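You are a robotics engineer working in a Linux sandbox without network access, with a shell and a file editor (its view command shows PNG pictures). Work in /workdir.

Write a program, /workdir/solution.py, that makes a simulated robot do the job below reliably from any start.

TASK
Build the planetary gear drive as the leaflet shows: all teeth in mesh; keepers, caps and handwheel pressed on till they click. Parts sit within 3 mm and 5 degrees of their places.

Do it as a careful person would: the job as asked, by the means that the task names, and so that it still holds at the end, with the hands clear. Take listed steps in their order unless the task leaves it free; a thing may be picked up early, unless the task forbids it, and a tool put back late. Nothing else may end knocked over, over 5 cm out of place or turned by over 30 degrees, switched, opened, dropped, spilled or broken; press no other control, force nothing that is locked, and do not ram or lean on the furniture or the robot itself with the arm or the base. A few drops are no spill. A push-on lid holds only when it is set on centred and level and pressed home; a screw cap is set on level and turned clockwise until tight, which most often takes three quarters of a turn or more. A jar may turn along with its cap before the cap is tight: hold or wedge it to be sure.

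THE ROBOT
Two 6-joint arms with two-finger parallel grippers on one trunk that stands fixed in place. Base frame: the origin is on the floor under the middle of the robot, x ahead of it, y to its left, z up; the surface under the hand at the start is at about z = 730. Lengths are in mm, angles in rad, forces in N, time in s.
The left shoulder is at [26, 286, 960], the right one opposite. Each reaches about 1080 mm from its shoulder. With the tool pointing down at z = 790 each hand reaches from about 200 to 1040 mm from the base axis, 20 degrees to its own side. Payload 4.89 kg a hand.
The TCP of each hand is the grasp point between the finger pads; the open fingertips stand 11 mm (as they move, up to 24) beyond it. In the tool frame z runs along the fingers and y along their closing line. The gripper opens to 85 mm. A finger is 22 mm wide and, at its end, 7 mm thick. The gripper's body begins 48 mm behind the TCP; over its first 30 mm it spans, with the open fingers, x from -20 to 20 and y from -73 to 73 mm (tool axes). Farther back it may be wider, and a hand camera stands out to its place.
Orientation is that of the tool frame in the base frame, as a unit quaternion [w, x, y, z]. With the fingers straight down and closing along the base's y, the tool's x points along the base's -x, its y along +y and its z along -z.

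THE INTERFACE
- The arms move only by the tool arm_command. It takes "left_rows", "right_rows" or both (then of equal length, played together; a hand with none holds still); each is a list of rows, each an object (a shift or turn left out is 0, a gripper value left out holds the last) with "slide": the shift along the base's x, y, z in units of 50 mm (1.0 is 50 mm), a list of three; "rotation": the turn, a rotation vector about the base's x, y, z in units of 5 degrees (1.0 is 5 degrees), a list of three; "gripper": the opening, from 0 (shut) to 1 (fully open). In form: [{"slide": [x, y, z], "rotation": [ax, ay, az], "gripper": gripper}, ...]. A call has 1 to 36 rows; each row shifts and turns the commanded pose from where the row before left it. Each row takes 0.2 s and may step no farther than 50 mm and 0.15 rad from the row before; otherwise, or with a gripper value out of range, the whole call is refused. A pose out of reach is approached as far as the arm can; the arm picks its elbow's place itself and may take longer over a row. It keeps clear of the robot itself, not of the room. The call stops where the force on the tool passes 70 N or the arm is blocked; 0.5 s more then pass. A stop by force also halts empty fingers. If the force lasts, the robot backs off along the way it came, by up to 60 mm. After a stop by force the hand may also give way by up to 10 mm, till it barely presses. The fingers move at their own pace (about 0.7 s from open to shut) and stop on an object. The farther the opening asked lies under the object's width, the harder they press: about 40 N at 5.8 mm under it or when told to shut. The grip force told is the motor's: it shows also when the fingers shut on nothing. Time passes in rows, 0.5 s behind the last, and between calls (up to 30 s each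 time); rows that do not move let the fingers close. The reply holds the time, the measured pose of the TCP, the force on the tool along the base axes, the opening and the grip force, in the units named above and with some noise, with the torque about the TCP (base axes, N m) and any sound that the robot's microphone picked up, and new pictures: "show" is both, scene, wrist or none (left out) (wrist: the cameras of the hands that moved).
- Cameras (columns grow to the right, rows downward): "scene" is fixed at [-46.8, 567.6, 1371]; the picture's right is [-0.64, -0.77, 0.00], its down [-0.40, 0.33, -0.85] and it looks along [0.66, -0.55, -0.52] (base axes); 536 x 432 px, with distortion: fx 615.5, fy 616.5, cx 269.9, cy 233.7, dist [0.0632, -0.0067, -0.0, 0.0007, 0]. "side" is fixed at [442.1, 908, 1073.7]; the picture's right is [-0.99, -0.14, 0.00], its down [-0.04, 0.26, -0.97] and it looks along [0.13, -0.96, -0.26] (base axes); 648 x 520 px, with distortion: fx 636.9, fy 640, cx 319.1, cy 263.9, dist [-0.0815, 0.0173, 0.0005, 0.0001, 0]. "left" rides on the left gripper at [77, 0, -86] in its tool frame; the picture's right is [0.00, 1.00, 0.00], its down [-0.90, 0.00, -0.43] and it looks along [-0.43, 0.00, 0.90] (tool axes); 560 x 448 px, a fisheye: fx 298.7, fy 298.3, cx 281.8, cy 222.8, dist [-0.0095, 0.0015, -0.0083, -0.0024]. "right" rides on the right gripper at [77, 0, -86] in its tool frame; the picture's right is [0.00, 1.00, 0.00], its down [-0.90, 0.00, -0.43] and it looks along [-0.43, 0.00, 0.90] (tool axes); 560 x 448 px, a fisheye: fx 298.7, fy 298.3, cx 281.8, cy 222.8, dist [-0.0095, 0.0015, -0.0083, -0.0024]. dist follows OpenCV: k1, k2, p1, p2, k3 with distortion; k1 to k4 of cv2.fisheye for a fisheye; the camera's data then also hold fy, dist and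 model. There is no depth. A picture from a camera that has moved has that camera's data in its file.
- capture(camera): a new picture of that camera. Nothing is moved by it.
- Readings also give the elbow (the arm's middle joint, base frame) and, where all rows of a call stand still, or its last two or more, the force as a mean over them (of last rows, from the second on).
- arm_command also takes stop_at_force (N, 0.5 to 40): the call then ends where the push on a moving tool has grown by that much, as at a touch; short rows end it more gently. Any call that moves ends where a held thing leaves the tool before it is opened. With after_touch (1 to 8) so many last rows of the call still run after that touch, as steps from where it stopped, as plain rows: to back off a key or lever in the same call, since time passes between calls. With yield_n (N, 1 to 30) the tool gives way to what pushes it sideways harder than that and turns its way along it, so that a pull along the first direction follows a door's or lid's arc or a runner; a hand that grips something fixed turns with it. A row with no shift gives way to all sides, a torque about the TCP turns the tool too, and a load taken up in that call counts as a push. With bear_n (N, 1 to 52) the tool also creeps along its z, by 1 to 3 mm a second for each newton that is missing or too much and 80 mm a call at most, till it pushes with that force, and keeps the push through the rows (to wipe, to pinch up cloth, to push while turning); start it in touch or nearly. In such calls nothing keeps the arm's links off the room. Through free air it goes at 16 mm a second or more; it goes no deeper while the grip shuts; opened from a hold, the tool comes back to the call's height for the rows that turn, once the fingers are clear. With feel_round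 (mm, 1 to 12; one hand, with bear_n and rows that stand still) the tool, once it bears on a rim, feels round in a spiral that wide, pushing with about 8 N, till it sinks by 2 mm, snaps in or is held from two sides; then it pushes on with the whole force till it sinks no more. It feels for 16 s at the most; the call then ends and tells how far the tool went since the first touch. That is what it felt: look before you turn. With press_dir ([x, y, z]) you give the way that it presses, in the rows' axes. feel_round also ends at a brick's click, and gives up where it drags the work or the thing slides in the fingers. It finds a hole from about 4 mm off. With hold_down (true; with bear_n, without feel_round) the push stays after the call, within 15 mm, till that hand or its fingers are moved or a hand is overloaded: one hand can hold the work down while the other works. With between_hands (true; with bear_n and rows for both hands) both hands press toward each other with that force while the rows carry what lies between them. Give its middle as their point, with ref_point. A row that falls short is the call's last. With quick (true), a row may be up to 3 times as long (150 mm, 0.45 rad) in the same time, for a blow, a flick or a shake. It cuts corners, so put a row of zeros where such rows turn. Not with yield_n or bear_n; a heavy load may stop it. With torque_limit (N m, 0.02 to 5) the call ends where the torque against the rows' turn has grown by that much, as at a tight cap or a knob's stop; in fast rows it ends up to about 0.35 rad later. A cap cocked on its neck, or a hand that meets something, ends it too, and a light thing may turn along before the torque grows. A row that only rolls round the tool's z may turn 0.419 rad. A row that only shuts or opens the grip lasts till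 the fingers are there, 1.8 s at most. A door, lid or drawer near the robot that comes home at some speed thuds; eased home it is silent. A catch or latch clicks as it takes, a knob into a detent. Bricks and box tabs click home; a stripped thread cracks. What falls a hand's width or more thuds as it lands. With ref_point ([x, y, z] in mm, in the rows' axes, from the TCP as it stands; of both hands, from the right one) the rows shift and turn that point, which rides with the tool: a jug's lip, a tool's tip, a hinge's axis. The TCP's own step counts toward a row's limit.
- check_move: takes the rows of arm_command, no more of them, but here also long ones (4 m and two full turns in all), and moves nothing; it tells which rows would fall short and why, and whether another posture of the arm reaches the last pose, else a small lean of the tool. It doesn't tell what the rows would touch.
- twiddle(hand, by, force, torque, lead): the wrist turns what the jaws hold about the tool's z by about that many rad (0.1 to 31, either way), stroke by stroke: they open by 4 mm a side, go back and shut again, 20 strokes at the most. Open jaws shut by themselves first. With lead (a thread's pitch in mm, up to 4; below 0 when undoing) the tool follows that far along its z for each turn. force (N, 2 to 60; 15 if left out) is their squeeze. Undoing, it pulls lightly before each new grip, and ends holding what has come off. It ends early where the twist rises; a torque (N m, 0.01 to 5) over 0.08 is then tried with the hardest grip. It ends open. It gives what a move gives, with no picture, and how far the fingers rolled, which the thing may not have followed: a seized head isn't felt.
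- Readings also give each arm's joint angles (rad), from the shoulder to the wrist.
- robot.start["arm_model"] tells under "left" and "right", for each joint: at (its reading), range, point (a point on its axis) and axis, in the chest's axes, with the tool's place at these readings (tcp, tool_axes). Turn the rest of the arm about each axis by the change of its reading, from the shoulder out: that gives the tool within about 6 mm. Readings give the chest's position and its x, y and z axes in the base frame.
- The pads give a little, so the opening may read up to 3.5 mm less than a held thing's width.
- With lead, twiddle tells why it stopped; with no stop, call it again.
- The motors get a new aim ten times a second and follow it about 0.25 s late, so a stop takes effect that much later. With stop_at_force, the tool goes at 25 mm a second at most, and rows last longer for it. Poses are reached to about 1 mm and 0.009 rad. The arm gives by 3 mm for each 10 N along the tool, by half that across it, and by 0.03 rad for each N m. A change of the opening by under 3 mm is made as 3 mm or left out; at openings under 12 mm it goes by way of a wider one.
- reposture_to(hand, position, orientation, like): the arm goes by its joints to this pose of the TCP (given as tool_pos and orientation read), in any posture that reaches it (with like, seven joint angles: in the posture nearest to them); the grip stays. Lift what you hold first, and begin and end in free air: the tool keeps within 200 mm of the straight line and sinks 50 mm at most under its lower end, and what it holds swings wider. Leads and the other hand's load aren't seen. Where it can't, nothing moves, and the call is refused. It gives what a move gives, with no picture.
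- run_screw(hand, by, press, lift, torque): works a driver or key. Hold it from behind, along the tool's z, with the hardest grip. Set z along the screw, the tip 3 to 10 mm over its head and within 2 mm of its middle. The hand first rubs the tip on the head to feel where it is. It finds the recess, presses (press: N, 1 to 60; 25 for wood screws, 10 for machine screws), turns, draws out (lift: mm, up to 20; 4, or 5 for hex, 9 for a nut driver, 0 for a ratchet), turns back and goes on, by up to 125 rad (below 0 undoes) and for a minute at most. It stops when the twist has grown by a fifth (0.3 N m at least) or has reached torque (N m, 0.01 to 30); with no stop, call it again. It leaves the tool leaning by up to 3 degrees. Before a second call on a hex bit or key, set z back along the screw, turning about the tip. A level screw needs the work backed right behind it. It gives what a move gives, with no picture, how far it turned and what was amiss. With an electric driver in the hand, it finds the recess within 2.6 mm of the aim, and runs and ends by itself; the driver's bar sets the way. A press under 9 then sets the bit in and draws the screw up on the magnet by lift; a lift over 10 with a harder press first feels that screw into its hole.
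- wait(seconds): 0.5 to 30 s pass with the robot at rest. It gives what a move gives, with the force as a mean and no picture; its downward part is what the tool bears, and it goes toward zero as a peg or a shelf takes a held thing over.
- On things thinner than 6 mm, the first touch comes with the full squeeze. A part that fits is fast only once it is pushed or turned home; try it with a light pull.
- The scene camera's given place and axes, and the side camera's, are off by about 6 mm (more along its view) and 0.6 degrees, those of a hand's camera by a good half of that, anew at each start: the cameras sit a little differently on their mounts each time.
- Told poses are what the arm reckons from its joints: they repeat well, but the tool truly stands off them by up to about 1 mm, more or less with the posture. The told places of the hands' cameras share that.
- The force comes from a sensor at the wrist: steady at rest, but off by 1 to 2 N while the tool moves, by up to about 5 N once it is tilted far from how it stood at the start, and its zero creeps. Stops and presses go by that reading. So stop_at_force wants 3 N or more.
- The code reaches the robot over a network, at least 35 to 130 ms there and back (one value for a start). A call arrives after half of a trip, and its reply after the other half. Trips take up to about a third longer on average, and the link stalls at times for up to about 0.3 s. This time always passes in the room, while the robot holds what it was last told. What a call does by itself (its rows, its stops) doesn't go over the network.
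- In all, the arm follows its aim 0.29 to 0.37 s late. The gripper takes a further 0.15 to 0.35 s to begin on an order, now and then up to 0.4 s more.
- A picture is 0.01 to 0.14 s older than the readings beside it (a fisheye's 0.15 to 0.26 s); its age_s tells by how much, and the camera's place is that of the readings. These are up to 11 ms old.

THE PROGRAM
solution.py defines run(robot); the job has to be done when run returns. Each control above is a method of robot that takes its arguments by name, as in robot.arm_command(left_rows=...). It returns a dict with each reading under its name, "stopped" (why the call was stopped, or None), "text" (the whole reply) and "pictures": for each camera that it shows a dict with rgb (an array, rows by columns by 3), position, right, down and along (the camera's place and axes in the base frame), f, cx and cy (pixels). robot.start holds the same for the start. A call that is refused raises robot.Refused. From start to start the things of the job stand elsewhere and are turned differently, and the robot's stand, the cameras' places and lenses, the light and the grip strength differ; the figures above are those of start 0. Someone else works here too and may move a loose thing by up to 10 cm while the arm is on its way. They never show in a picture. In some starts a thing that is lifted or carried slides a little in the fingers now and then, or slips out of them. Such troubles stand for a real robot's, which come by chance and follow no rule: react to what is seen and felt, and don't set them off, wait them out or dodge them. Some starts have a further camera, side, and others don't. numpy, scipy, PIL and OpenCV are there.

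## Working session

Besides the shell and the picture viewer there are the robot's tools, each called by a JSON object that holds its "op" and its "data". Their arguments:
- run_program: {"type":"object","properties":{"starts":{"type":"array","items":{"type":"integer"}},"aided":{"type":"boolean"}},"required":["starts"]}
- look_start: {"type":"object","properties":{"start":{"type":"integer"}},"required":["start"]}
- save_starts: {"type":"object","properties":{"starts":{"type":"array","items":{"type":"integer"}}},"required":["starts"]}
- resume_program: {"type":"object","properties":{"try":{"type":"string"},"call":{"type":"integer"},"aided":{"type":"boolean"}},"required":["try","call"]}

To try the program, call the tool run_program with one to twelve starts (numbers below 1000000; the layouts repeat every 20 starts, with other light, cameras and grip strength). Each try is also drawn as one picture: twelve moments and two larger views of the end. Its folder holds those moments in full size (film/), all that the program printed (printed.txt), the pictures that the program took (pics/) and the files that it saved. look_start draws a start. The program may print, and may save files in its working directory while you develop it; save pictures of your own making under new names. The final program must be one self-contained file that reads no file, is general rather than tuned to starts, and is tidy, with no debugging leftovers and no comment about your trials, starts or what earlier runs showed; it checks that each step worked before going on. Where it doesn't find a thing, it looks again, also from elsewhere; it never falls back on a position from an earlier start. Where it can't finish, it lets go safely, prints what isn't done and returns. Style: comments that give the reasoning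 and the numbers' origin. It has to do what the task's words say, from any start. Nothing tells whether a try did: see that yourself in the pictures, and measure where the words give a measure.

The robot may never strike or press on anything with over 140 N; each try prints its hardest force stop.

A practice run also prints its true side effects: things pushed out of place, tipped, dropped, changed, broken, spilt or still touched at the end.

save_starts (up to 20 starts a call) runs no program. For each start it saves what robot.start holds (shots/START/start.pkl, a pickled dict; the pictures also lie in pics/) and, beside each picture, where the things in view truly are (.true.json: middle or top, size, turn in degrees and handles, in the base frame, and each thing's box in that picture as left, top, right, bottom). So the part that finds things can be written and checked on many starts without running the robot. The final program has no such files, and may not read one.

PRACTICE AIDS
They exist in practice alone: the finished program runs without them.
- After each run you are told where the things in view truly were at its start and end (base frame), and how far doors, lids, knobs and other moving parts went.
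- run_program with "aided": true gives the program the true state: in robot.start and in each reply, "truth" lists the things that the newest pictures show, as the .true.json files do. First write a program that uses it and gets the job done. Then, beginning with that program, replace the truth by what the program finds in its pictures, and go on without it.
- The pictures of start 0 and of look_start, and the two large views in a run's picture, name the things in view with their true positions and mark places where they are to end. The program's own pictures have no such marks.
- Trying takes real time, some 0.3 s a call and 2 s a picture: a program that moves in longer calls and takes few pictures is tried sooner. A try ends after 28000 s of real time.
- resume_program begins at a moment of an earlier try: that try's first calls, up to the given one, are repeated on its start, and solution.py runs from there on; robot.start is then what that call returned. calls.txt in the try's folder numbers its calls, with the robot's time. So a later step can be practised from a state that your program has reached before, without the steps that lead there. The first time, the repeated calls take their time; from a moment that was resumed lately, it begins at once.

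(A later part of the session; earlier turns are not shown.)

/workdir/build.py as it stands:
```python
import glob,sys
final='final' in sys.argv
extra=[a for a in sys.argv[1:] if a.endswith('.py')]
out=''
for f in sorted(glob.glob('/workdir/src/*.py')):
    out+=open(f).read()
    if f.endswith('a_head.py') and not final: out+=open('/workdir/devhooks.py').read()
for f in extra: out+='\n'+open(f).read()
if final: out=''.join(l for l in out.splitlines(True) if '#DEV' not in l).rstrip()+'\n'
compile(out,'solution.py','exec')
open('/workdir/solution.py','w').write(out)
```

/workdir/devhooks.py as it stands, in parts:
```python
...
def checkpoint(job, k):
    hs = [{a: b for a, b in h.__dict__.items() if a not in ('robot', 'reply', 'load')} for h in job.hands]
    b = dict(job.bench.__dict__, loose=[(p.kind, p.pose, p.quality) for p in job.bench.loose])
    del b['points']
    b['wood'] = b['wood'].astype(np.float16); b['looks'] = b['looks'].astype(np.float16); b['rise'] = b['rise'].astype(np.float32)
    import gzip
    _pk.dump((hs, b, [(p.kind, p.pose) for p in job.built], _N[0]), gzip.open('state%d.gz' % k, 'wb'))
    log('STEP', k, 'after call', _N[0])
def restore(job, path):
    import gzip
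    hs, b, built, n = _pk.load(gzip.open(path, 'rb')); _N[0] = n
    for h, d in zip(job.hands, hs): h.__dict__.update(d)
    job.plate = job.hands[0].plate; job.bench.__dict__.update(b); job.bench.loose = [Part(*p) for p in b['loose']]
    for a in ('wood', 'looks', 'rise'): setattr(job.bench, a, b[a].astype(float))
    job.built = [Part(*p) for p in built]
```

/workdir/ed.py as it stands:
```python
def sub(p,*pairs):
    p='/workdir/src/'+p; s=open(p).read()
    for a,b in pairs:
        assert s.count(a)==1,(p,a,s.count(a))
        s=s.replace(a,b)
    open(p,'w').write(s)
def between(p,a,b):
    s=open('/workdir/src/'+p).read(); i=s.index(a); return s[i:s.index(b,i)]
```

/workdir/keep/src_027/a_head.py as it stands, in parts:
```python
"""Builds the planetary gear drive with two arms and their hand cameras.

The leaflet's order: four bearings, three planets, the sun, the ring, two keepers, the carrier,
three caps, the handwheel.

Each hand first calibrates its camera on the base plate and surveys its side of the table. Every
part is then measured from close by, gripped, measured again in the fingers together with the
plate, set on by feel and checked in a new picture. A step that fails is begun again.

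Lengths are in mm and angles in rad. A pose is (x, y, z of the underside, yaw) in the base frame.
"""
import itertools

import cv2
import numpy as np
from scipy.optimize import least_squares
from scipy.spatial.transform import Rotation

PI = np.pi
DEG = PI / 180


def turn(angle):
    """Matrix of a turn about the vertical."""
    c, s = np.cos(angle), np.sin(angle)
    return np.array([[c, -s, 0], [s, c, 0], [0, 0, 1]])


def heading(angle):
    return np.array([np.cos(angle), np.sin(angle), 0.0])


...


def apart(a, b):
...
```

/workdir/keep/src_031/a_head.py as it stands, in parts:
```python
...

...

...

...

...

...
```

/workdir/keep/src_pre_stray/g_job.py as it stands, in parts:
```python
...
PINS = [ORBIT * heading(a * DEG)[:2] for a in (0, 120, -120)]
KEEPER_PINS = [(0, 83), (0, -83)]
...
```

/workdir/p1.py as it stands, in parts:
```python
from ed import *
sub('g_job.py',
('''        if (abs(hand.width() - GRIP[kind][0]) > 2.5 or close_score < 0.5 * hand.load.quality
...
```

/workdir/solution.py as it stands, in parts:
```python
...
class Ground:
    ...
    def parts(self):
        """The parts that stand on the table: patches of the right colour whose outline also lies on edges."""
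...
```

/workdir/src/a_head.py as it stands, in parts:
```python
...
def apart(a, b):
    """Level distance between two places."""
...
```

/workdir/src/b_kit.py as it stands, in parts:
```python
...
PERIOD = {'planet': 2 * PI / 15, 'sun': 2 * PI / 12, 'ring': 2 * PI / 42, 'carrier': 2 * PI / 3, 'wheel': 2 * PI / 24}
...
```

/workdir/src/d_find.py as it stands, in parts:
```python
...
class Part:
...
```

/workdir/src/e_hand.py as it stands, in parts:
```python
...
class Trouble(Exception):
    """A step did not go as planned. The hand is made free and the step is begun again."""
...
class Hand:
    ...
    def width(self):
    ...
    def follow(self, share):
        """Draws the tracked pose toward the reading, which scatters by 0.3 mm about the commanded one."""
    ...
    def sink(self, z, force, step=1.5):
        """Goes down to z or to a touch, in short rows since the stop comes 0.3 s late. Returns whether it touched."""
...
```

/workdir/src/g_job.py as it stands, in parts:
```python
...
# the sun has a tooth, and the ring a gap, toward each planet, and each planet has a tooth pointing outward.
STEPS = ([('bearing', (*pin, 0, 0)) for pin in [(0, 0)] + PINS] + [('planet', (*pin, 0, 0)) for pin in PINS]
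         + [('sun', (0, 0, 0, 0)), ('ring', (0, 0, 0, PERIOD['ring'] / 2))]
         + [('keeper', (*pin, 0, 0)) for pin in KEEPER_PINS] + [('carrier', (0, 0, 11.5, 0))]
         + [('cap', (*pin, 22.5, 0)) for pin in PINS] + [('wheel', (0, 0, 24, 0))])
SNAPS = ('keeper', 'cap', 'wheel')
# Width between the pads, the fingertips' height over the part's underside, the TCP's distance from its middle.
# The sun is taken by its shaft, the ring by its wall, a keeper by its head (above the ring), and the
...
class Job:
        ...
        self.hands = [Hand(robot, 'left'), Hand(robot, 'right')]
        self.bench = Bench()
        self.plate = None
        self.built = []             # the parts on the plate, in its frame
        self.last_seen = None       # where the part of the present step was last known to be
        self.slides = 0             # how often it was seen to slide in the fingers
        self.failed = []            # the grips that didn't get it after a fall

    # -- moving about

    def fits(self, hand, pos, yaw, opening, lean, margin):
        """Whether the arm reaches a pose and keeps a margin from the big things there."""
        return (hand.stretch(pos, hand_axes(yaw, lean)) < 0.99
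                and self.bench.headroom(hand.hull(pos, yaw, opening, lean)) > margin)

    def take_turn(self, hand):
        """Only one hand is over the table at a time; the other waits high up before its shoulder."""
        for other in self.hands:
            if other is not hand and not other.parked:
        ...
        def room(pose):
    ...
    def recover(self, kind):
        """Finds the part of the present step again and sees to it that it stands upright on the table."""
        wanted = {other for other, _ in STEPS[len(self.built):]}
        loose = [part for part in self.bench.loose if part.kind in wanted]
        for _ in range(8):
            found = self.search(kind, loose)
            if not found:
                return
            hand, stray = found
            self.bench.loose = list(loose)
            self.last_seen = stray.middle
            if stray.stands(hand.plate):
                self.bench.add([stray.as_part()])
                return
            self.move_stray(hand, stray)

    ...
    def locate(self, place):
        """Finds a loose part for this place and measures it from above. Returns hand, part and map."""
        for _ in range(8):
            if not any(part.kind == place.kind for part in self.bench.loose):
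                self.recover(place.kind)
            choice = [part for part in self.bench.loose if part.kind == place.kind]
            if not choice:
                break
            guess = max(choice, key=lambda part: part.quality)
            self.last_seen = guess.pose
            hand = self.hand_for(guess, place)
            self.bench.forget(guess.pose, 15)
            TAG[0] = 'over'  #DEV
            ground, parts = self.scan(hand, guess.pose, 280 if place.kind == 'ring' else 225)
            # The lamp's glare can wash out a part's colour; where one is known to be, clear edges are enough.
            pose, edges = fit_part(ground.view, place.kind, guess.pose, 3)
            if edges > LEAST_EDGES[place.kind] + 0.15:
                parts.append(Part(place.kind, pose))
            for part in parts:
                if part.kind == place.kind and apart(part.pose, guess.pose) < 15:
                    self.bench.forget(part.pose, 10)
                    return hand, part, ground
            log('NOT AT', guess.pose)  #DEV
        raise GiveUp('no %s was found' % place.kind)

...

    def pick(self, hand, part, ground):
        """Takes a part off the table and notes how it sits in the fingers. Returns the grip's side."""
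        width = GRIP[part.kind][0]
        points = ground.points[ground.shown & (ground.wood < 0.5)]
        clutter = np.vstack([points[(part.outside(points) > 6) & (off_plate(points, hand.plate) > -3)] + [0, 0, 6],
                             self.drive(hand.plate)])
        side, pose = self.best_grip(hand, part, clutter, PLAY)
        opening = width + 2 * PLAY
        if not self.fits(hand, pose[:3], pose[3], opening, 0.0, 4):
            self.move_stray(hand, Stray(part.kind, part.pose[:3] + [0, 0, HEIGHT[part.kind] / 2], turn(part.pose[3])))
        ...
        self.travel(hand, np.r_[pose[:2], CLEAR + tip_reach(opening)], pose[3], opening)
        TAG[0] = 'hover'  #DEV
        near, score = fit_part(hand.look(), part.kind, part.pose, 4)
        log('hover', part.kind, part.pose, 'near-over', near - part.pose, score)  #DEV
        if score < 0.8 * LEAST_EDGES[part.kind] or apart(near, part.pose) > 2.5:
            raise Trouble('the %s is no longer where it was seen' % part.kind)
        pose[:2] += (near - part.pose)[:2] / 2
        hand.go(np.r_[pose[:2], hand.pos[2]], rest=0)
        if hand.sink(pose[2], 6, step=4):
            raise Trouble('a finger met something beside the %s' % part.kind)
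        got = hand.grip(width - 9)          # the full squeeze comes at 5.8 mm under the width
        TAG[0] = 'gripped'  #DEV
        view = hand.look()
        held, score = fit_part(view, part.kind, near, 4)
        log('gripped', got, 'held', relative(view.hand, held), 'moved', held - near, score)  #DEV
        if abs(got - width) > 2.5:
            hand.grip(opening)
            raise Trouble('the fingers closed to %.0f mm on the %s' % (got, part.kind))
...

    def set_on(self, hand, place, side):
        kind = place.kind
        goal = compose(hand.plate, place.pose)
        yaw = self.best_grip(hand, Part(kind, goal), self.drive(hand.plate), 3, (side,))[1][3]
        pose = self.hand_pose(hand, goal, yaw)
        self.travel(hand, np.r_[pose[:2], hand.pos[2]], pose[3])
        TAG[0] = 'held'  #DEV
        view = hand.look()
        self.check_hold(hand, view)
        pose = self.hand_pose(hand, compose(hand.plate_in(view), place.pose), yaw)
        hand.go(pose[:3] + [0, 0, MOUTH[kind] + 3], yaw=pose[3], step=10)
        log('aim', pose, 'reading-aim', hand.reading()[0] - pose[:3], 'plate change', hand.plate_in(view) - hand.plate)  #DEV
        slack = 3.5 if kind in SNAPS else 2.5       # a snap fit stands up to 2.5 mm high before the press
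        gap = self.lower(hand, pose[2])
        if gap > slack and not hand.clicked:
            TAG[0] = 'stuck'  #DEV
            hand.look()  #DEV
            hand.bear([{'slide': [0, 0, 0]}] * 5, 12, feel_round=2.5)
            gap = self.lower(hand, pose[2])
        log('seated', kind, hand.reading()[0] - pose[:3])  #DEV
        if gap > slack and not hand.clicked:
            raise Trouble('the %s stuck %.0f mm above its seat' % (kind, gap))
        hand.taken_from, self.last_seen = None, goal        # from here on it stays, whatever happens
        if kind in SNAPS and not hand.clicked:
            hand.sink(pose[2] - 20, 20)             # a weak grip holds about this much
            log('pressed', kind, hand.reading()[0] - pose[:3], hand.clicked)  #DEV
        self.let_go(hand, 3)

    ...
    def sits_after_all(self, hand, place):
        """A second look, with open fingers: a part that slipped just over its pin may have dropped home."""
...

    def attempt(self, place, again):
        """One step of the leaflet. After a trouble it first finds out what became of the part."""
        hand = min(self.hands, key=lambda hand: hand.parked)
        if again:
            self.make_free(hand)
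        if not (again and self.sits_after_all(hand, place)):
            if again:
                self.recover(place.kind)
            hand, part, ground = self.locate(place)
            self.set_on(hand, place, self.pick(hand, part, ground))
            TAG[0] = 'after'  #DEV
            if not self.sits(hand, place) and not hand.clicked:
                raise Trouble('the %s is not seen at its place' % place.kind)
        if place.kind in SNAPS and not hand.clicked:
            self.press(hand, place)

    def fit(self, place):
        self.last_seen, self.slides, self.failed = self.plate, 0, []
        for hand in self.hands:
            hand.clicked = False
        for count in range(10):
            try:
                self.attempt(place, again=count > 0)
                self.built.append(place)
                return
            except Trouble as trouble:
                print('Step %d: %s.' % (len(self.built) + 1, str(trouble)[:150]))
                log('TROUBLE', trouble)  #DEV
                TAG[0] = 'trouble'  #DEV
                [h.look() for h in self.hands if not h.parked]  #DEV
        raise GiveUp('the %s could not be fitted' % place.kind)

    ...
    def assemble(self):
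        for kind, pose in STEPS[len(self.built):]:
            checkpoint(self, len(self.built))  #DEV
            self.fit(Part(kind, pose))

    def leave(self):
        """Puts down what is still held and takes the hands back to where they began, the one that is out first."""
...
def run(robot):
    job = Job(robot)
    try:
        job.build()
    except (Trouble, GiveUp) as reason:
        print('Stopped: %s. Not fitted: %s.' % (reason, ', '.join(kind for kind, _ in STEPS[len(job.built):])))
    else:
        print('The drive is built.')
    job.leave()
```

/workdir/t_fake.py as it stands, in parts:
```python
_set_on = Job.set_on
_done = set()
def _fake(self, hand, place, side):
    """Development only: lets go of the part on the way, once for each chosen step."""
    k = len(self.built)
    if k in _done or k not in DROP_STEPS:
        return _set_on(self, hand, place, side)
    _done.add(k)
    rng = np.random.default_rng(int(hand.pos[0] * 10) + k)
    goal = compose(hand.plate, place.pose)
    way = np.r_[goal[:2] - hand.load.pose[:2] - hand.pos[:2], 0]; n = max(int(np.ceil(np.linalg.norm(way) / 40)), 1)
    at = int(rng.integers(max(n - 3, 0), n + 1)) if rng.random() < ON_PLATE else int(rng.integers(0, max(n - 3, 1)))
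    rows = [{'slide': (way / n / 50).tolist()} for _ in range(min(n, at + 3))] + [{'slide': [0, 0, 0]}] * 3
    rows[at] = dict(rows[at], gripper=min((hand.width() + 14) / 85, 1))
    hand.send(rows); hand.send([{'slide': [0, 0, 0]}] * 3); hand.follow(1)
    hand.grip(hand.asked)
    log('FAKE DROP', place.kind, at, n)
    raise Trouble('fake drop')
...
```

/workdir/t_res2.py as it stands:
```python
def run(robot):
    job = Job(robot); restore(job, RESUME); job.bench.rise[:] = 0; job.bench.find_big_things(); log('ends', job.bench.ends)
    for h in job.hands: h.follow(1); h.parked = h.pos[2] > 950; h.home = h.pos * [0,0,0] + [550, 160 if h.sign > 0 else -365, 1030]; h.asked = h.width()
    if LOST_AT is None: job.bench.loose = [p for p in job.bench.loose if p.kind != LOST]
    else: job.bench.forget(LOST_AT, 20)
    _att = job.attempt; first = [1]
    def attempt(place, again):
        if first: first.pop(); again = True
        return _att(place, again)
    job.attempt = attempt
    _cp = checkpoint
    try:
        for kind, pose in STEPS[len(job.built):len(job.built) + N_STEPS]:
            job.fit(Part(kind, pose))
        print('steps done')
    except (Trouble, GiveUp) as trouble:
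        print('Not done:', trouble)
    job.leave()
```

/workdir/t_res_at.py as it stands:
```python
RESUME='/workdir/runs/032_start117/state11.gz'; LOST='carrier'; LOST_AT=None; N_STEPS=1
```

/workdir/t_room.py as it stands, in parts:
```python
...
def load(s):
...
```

```bash
cd /workdir && python3 - <<'E'
import sys; sys.path.insert(0,'/workdir')
from ed import *
sub('g_job.py',
("""STEPS = ([('bearing', (*pin, 0, 0)) for pin in [(0, 0)] + PINS] + [('planet', (*pin, 0, 0)) for pin in PINS]
         + [('sun', (0, 0, 0, 0)), ('ring', (0, 0, 0, PERIOD['ring'] / 2))]
         + [('keeper', (*pin, 0, 0)) for pin in KEEPER_PINS] + [('carrier', (0, 0, 11.5, 0))]
         + [('cap', (*pin, 22.5, 0)) for pin in PINS] + [('wheel', (0, 0, 24, 0))])
SNAPS = ('keeper', 'cap', 'wheel')
""","""STEPS = ([Part('bearing', (*pin, 0, 0)) for pin in [(0, 0)] + PINS] + [Part('planet', (*pin, 0, 0)) for pin in PINS]
         + [Part('sun', (0, 0, 0, 0)), Part('ring', (0, 0, 0, PERIOD['ring'] / 2))]
         + [Part('keeper', (*pin, 0, 0)) for pin in KEEPER_PINS] + [Part('carrier', (0, 0, 11.5, 0))]
         + [Part('cap', (*pin, 22.5, 0)) for pin in PINS] + [Part('wheel', (0, 0, 24, 0))])
SNAPS = ('keeper', 'cap', 'wheel')
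SLIDES_ONTO = {'planet': 'bearing', 'sun': 'bearing', 'carrier': 'sun'}     # which nothing holds down yet
"""),
("""    # -- moving about

""","""    def to_do(self):
        return [place for place in STEPS if place not in self.built]

    def hand_out(self):
        return min(self.hands, key=lambda hand: hand.parked)

    # -- moving about

"""),
("""        wanted = {other for other, _ in STEPS[len(self.built):]}
""","""        wanted = {place.kind for place in self.to_do()}
"""),
("""    def attempt(self, place, again):
        \"\"\"One step of the leaflet. After a trouble it first finds out what became of the part.\"\"\"
        hand = min(self.hands, key=lambda hand: hand.parked)
""","""    def see_to_base(self, place):
        \"\"\"A part that was lifted off askew may have taken along the one under it. That one is then fitted again.\"\"\"
        for base in self.built:
            if base.kind == SLIDES_ONTO.get(place.kind) and apart(base.pose, place.pose) < 1:
                if not self.sits_after_all(self.hand_out(), base):
                    print('Step %d: the %s under the %s is gone.' % (STEPS.index(place) + 1, base.kind, place.kind))
                    self.built.remove(base)
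                    self.fit(base, again=True)
                return

    def attempt(self, place, again):
        \"\"\"One step of the leaflet. After a trouble it first finds out what became of the part.\"\"\"
        hand = self.hand_out()
"""),
("""                self.recover(place.kind)
            hand, part, ground = self.locate(place)
""","""                self.recover(place.kind)
                self.see_to_base(place)
            hand, part, ground = self.locate(place)
"""),
("""    def fit(self, place):
""","""    def fit(self, place, again=False):
"""),
("""                self.attempt(place, again=count > 0)
""","""                self.attempt(place, again or count > 0)
"""),
("""(len(self.built) + 1, str(trouble)[:150])""","""(STEPS.index(place) + 1, str(trouble)[:150])"""),
("""        for kind, pose in STEPS[len(self.built):]:
            checkpoint(self, len(self.built))  #DEV
            self.fit(Part(kind, pose))
""","""        for place in self.to_do():
            checkpoint(self, len(self.built))  #DEV
            self.fit(place)
"""),
("""', '.join(kind for kind, _ in STEPS[len(job.built):])""","""', '.join(place.kind for place in job.to_do())"""),
)
s=open('devhooks.py').read().replace("job.built = [Part(*p) for p in built]","job.built = STEPS[:len(built)]")
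open('devhooks.py','w').write(s)
s=open('t_res2.py').read().replace("""        for kind, pose in STEPS[len(job.built):len(job.built) + N_STEPS]:
            job.fit(Part(kind, pose))""","""        for place in job.to_do()[:N_STEPS]:
            job.fit(place)""")
open('t_res2.py','w').write(s)
E
grep -n "FAKE DROP sun" -A3 runs/037_start133/trace.txt | cut -c1-100
echo "RESUME='/workdir/runs/037_start133/state7.gz'; LOST='sun'; LOST_AT=None; N_STEPS=2" > t_res_at.py; python3 build.py t_res2.py t_res_at.py
```

```text
794:# FAKE DROP sun 5 5
795-# TROUBLE fake drop
796-471 t896 l n1  pos[624.9    9.7  825.08] yaw0 F[-0.3, 0.2, 0.6] M[-0.04, -0.03, 0.03] w7.3 g0 
797-   view 164
```

{"op": "resume_program", "data": {"try": "037_start133", "call": 471}}

```text
start 133: the program ran to its end; ended at 1852 s after 441 calls; force stops 0; side effects: none; picture: runs/038_start133/film.png
truly, at the start (base frame, mm): ball bearing middle [618.0, -189.0, 735.0], turned 110.0 degrees; ball bearing middle [427.0, -319.0, 735.0], turned -34.0 degrees; ball bearing middle [520.0, -299.0, 735.0], turned -60.0 degrees; ball bearing middle [598.0, -241.0, 735.0], turned 150.0 degrees; planet gear middle [576.0, 178.0, 736.0], turned -84.0 degrees; planet gear middle [337.0, 141.0, 736.0], turned 9.0 degrees; planet gear middle [500.0, 247.0, 736.0], turned 25.0 degrees; sun gear middle [431.0, 48.0, 747.0], turned 150.0 degrees; ring gear middle [704.0, 238.0, 736.0], turned 96.0 degrees; planet carrier middle [670.0, -349.0, 735.0], turned -53.0 degrees; pin cap middle [427.0, -126.0, 736.0], turned 38.0 degrees; pin cap middle [814.0, -49.0, 736.0], turned -82.0 degrees; pin cap middle [615.0, -129.0, 736.0], turned -24.0 degrees; ribbed handwheel middle [784.0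, 23.0, 738.0], turned -86.0 degrees; ring keeper middle [510.0, 56.0, 740.0], turned 90.0 degrees; ring keeper middle [743.0, -110.0, 740.0], turned -71.0 degrees
truly, at the end (base frame, mm): ball bearing middle [604.0, 46.0, 743.0], turned -147.0 degrees; ball bearing middle [604.0, -25.0, 743.0], turned -29.0 degrees; ball bearing middle [412.0, 95.0, 735.0], turned 22.0 degrees; ball bearing middle [665.0, 10.0, 743.0], turned 157.0 degrees; planet gear middle [604.0, 46.0, 744.0], turned 146.0 degrees; planet gear middle [666.0, 10.0, 744.0], turned -48.0 degrees; planet gear middle [604.0, -25.0, 744.0], turned 25.0 degrees; sun gear middle [539.0, 200.0, 747.0], turned 46.0 degrees; ring gear middle [704.0, 238.0, 736.0], turned 96.0 degrees; planet carrier middle [670.0, -349.0, 735.0], turned -53.0 degrees; pin cap middle [427.0, -126.0, 736.0], turned 38.0 degrees; pin cap middle [814.0, -49.0, 736.0], turned -82.0 degrees; pin cap middle [615.0, -128.0, 736.0], turned -24.0 degrees; ribbed handwheel middle [784.0, 23.0, 738.0], turned -86.0 degrees; ring keeper middle [510.0, 56.0, 740.0], turned 90.0 degrees; ring keeper middle [743.0, -110.0, 740.0], turned -71.0 degrees
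Step 8: the bearing under the sun is gone.
Step 1: the bearing stuck 4 mm above its seat.
Step 1: the bearing stuck 10 mm above its seat.
Step 1: the bearing stuck 8 mm above its seat.
Step 1: the bearing stuck 10 mm above its seat.
Step 1: the bearing stuck 4 mm above its seat.
Step 1: the bearing stuck 3 mm above its seat.
Step 1: the bearing stuck 5 mm above its seat.
Step 1: the bearing stuck 10 mm above its seat.
Step 1: the bearing stuck 9 mm above its seat.
Step 1: the bearing stuck 9 mm above its seat.
Not done: the bearing could not be fitted
```

```bash
cd /workdir && python3 - <<'E'
import sys; sys.path.insert(0,'/workdir')
from ed import *
sub('g_job.py',
("""    def pick(self, hand, part, ground):
""","""    def pick(self, hand, part, ground, higher):
"""),
("""        if hand.sink(pose[2], 6, step=4):
            raise Trouble('a finger met something beside the %s' % part.kind)""",
"""        if hand.sink(pose[2] + higher, 6, step=4):
            raise Trouble('a finger met something beside the %s' % part.kind)"""),
("""    def set_on(self, hand, place, side):
""","""    def set_on(self, hand, place, side, higher):
"""),
("""        slack = 3.5 if kind in SNAPS else 2.5       # a snap fit stands up to 2.5 mm high before the press
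""","""        slack = 3.5 if kind in SNAPS else 2.5 + higher      # a snap fit stands up to 2.5 mm high before the press
"""),
("""            self.set_on(hand, place, self.pick(hand, part, ground))
""","""            # Between the planets the fingers have no room. A bearing held by its top drops the last 5 mm of the pin.
            higher = 4.5 if place is STEPS[0] and self.built else 0.0
            self.set_on(hand, place, self.pick(hand, part, ground, higher), higher)
"""),
)
s=open('t_fake.py').read().replace("def _fake(self, hand, place, side):","def _fake(self, hand, place, side, higher):").replace("_set_on(self, hand, place, side)","_set_on(self, hand, place, side, higher)")
open('t_fake.py','w').write(s)
E
python3 build.py t_res2.py t_res_at.py
```

```text
(no output)
```

{"op": "resume_program", "data": {"try": "037_start133", "call": 471}}

```text
start 133: the program ran to its end; ended at 2335 s after 734 calls; force stops 0; side effects: none; picture: runs/039_start133/film.png
truly, at the start (base frame, mm): ball bearing middle [618.0, -189.0, 735.0], turned 110.0 degrees; ball bearing middle [427.0, -319.0, 735.0], turned -34.0 degrees; ball bearing middle [520.0, -299.0, 735.0], turned -60.0 degrees; ball bearing middle [598.0, -241.0, 735.0], turned 150.0 degrees; planet gear middle [576.0, 178.0, 736.0], turned -84.0 degrees; planet gear middle [337.0, 141.0, 736.0], turned 9.0 degrees; planet gear middle [500.0, 247.0, 736.0], turned 25.0 degrees; sun gear middle [431.0, 48.0, 747.0], turned 150.0 degrees; ring gear middle [704.0, 238.0, 736.0], turned 96.0 degrees; planet carrier middle [670.0, -349.0, 735.0], turned -53.0 degrees; pin cap middle [427.0, -126.0, 736.0], turned 38.0 degrees; pin cap middle [814.0, -49.0, 736.0], turned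 -82.0 degrees; pin cap middle [615.0, -129.0, 736.0], turned -24.0 degrees; ribbed handwheel middle [784.0, 23.0, 738.0], turned -86.0 degrees; ring keeper middle [510.0, 56.0, 740.0], turned 90.0 degrees; ring keeper middle [743.0, -110.0, 740.0], turned -71.0 degrees
truly, at the end (base frame, mm): ball bearing middle [605.0, 45.0, 743.0], turned -156.0 degrees; ball bearing middle [606.0, -25.0, 743.0], turned -31.0 degrees; ball bearing middle [553.0, 453.0, 741.0], turned 106.0 degrees; ball bearing middle [666.0, 9.0, 743.0], turned 157.0 degrees; planet gear middle [605.0, 45.0, 744.0], turned 146.0 degrees; planet gear middle [667.0, 9.0, 744.0], turned -47.0 degrees; planet gear middle [606.0, -25.0, 744.0], turned 25.0 degrees; sun gear middle [540.0, 201.0, 747.0], turned 43.0 degrees; ring gear middle [704.0, 238.0, 736.0], turned 96.0 degrees; planet carrier middle [670.0, -349.0, 735.0], turned -53.0 degrees; pin cap middle [427.0, -126.0, 736.0], turned 38.0 degrees; pin cap middle [814.0, -49.0, 736.0], turned -82.0 degrees; pin cap middle [615.0, -128.0, 736.0], turned -24.0 degrees; ribbed handwheel middle [784.0, 23.0, 738.0], turned -86.0 degrees; ring keeper middle [510.0, 56.0, 740.0], turned 90.0 degrees; ring keeper middle [743.0, -110.0, 740.0], turned -71.0 degrees
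Step 8: the bearing under the sun is gone.
Not done: no bearing was found
```

```bash
cd /workdir && grep -n "hover bearing" -B8 runs/038_start133/trace.txt | head -14 | cut -c1-120; tail -2 runs/038_start133/calls.txt; head -3 runs/038_start133/trace.txt | cut -c1-100; grep -c . runs/038_start133/calls.txt
python3 - <<'E'
import gzip,pickle,numpy as np,cv2
hs,b,built,n=pickle.load(gzip.open('/workdir/runs/037_start133/state7.gz')); print(n)
k=lambda x,y:(round((x-600)/4)+200,round(y/4)+200)
print(b['foreign'][k(553,453)], [int(b['foreign'][k(553,y)]) for y in range(400,500,8)], b['rise'][k(553,453)])
E
grep "blobs\|stray b" runs/039_start133/trace.txt | cut -c1-150 | sed -n 3,60p | grep -n "45[0-9]\.\|44[0-9]\.\|46[0-9]\.0\]"
```

```text
111-# stray bearing [420.46 101.62 735.19] axis [-0.02 -0.04  1.  ] [0.58 0.5 ]
112-527 t1033 l n5  pos[497.5  101.9  869.78] yaw0 F[-0.5, -0.4, 0.0] M[0.04, -0.09, 0.01] w84.8 g0 
113-528 t1034 l n1  pos[497.5  101.7  869.68] yaw0 F[-0.8, -0.4, -0.2] M[0.04, -0.11, 0.01] w84.8 g0 
114-   view 25
115-# grip bearing 1 [420.3 101.4 756.7   0. ] merit 5.0
116-529 t1037 l n4  pos[420.5  101.7  805.58] yaw0 F[-0.2, 0.0, 0.1] M[0.0, -0.02, 0.01] w33.6 g0 
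117-530 t1038 l n1  pos[420.5  101.7  805.68] yaw0 F[-0.3, -0.2, 0.1] M[0.03, -0.04, 0.0] w33.6 g0 
118-   view 26
119:# hover bearing [420.3 101.4 730.    0. ] near-over [-0.78  0.25  0.    0.  ] 0.65
--
176-# stray bearing [414.84 100.43 735.43] axis [-0.02 -0.03  1.  ] [0.58 0.5 ]
177-565 t1118 l n5  pos[492.1  100.3  868.68] yaw0 F[-1.1, -0.6, -0.4] M[0.07, -0.17, 0.02] w85.1 g0 
178-566 t1119 l n1  pos[492.   100.2  868.58] yaw0 F[-1.0, -0.5, -0.3] M[0.05, -0.17, 0.01] w85.1 g0 
179-   view 37
911 1850.6 s arm_command
912 1852.4 s arm_command
# ends (np.float64(-590.0), np.float64(618.0), np.float64(1038.0))
459 t898 l n2  pos[625.2    9.7  828.28] yaw0 F[-0.2, -0.2, 0.7] M[0.01, -0.04, -0.01] w85.1 g0 
460 t899 l n1  pos[625.2    9.7  828.28] yaw0 F[-0.2, -0.3, 0.4] M[0.03, -0.03, -0.02] w85.1 g0 
912
458
True [0, 0, 0, 0, 0, 0, 0, 1, 1, 1, 1, 0, 1] 0.0
5:# blobs [574.88   9.52] [([501.0, 83.0], 0.44), ([457.0, 224.0], 0.4), ([516.0, 75.0], 0.29), ([457.0, 208.0], 0.26)]
7:# stray bearing [447.51 227.91 741.87] axis [-0.99  0.   -0.1 ] [-0.33 -0.06]
52:# stray bearing [672.4  442.28 746.4 ] axis [-0.   -0.9  -0.44] [0.69 0.11]
57:# blobs [414.88 409.52] [([558.0, 456.0], 0.33)]
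58:# stray bearing [553.78 453.11 740.62] axis [-0.95 -0.3  -0.06] [0.5  0.23]
```

```bash
cd /workdir && cat > t_res3.py <<'E'
def run(robot):
    job = Job(robot); restore(job, '/workdir/runs/037_start133/state7.gz')
    for h in job.hands: h.follow(1); h.parked = h.pos[2] > 950; h.home = h.pos * [0,0,0] + [550, 160 if h.sign > 0 else -365, 1030]; h.asked = h.width()
    job.bench.loose = [p for p in job.bench.loose if p.kind != 'sun'] + [Part('sun', [540, 200, 730, 0], 1), Part('bearing', [420.4, 101.6, 730, 0], 1)]
    job.built = STEPS[1:7]
    try:
        for place in job.to_do()[:3]:
            job.fit(place)
        print('steps done')
    except (Trouble, GiveUp) as trouble:
        print('Not done:', trouble)
    job.leave()
E
python3 build.py t_res3.py
```

```text
(no output)
```

{"op": "resume_program", "data": {"try": "038_start133", "call": 539}}

```text
start 133: the program ran to its end; ended at 1121 s after 52 calls; force stops 0; side effects: none; picture: runs/040_start133/film.png
truly, at the start (base frame, mm): ball bearing middle [618.0, -189.0, 735.0], turned 110.0 degrees; ball bearing middle [427.0, -319.0, 735.0], turned -34.0 degrees; ball bearing middle [520.0, -299.0, 735.0], turned -60.0 degrees; ball bearing middle [598.0, -241.0, 735.0], turned 150.0 degrees; planet gear middle [576.0, 178.0, 736.0], turned -84.0 degrees; planet gear middle [337.0, 141.0, 736.0], turned 9.0 degrees; planet gear middle [500.0, 247.0, 736.0], turned 25.0 degrees; sun gear middle [431.0, 48.0, 747.0], turned 150.0 degrees; ring gear middle [704.0, 238.0, 736.0], turned 96.0 degrees; planet carrier middle [670.0, -349.0, 735.0], turned -53.0 degrees; pin cap middle [427.0, -126.0, 736.0], turned 38.0 degrees; pin cap middle [814.0, -49.0, 736.0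], turned -82.0 degrees; pin cap middle [615.0, -129.0, 736.0], turned -24.0 degrees; ribbed handwheel middle [784.0, 23.0, 738.0], turned -86.0 degrees; ring keeper middle [510.0, 56.0, 740.0], turned 90.0 degrees; ring keeper middle [743.0, -110.0, 740.0], turned -71.0 degrees
truly, at the end (base frame, mm): ball bearing middle [605.0, 45.0, 743.0], turned -156.0 degrees; ball bearing middle [605.0, -26.0, 743.0], turned -32.0 degrees; ball bearing middle [666.0, 10.0, 743.0], turned 157.0 degrees; planet gear middle [606.0, 45.0, 744.0], turned 145.0 degrees; planet gear middle [667.0, 9.0, 744.0], turned -48.0 degrees; planet gear middle [606.0, -26.0, 744.0], turned 24.0 degrees; sun gear middle [626.0, 10.0, 755.0], turned 60.0 degrees; ring gear middle [626.0, 9.0, 744.0], turned 120.0 degrees; planet carrier middle [670.0, -349.0, 735.0], turned -53.0 degrees; pin cap middle [427.0, -126.0, 736.0], turned 38.0 degrees; pin cap middle [814.0, -49.0, 736.0], turned -82.0 degrees; pin cap middle [615.0, -128.0, 736.0], turned -24.0 degrees; ribbed handwheel middle [784.0, 23.0, 738.0], turned -86.0 degrees; ring keeper middle [510.0, 56.0, 740.0], turned 90.0 degrees; ring keeper middle [743.0, -110.0, 740.0], turned -71.0 degrees; gear drive base middle [625.0, 10.0, 750.0], turned -90.0 degrees
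steps done
```

```bash
cd /workdir && grep "^# \(after\|seat\|gripped\|held\)" runs/040_start133/trace.txt | cut -c1-140; grep -c "ball bearing" /dev/null; rm -rf keep/src_040; cp -r src keep/src_040; python3 build.py final; awk 'length($0)>120' solution.py; ls /tmp/unused.py && python3 /tmp/unused.py; wc -l solution.py
```

```text
# gripped 21.6 held [ -0.16  -0.05 -31.47   0.  ] moved [ 0.17 -0.83  0.    0.  ] 0.52
# held [0.16 0.13 0.   0.  ] 0.53 0.53 21.6
# seat gap 4.7 [-0.4  0.   1.3]
# seat gap 4.6 [-0.3  0.   1. ]
# seated bearing [0.47 0.02 4.6 ]
# after bearing [-0.12  0.05  0.    0.  ] 0.61 1.0
# gripped 15.7 held [ -0.27  -0.23 -42.61   0.5 ] moved [ 0.   -0.78  0.   -0.01] 0.42
# held [-0.41  0.06  0.   -0.03] 0.29 0.28 15.7
# seat gap 8.82 [-0.8 -0.2 -0.2]
# seat gap -0.48 [-0.6 -0.1  0.7]
# seated sun [-0.14 -0.11 -0.48]
# after sun [ 0.32 -0.12  0.    0.01] 0.43 0.73
# gripped 15.1 held [ -0.31  67.63 -26.39  -0.07] moved [ 0.38 -0.75  0.   -0.  ] 0.61
# held [-0.1  -0.01  0.    0.  ] 0.61 0.61 15.1
# seat gap -0.58 [-1.1 -0.9  0.3]
# seated ring [ 0.52  0.21 -0.58]
# after ring [ 0.72 -0.15  0.    0.  ] 0.68 0.92
0
        """Goes to a pose above the parts. If leaflet, wall or the arm's reach forbid the straight way, it draws back."""
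/tmp/unused.py
never read: ['_', '__init__', 'run']
undefined: []
1609 solution.py
```

```bash
cd /workdir && python3 - <<'E'
import sys; sys.path.insert(0,'/workdir')
from ed import *
sub('g_job.py',("Goes to a pose above the parts. If leaflet, wall or the arm's reach forbid the straight way, it draws back.",
"Goes to a pose above the parts. If leaflet, wall or reach forbid the straight way, the hand draws back."))
E
python3 build.py final; awk 'length($0)>120' solution.py; python3 /tmp/unused.py; grep -n -i "DEV\|log(\|TAG\|open(\|truth\|trial\|start [0-9]\|earlier" solution.py; cp solution.py keep/final_041.py; rm -rf keep/src_041; cp -r src keep/src_041
```

```text
never read: ['_', '__init__', 'run']
undefined: []
281:    log = np.log(rgb + 8)
```

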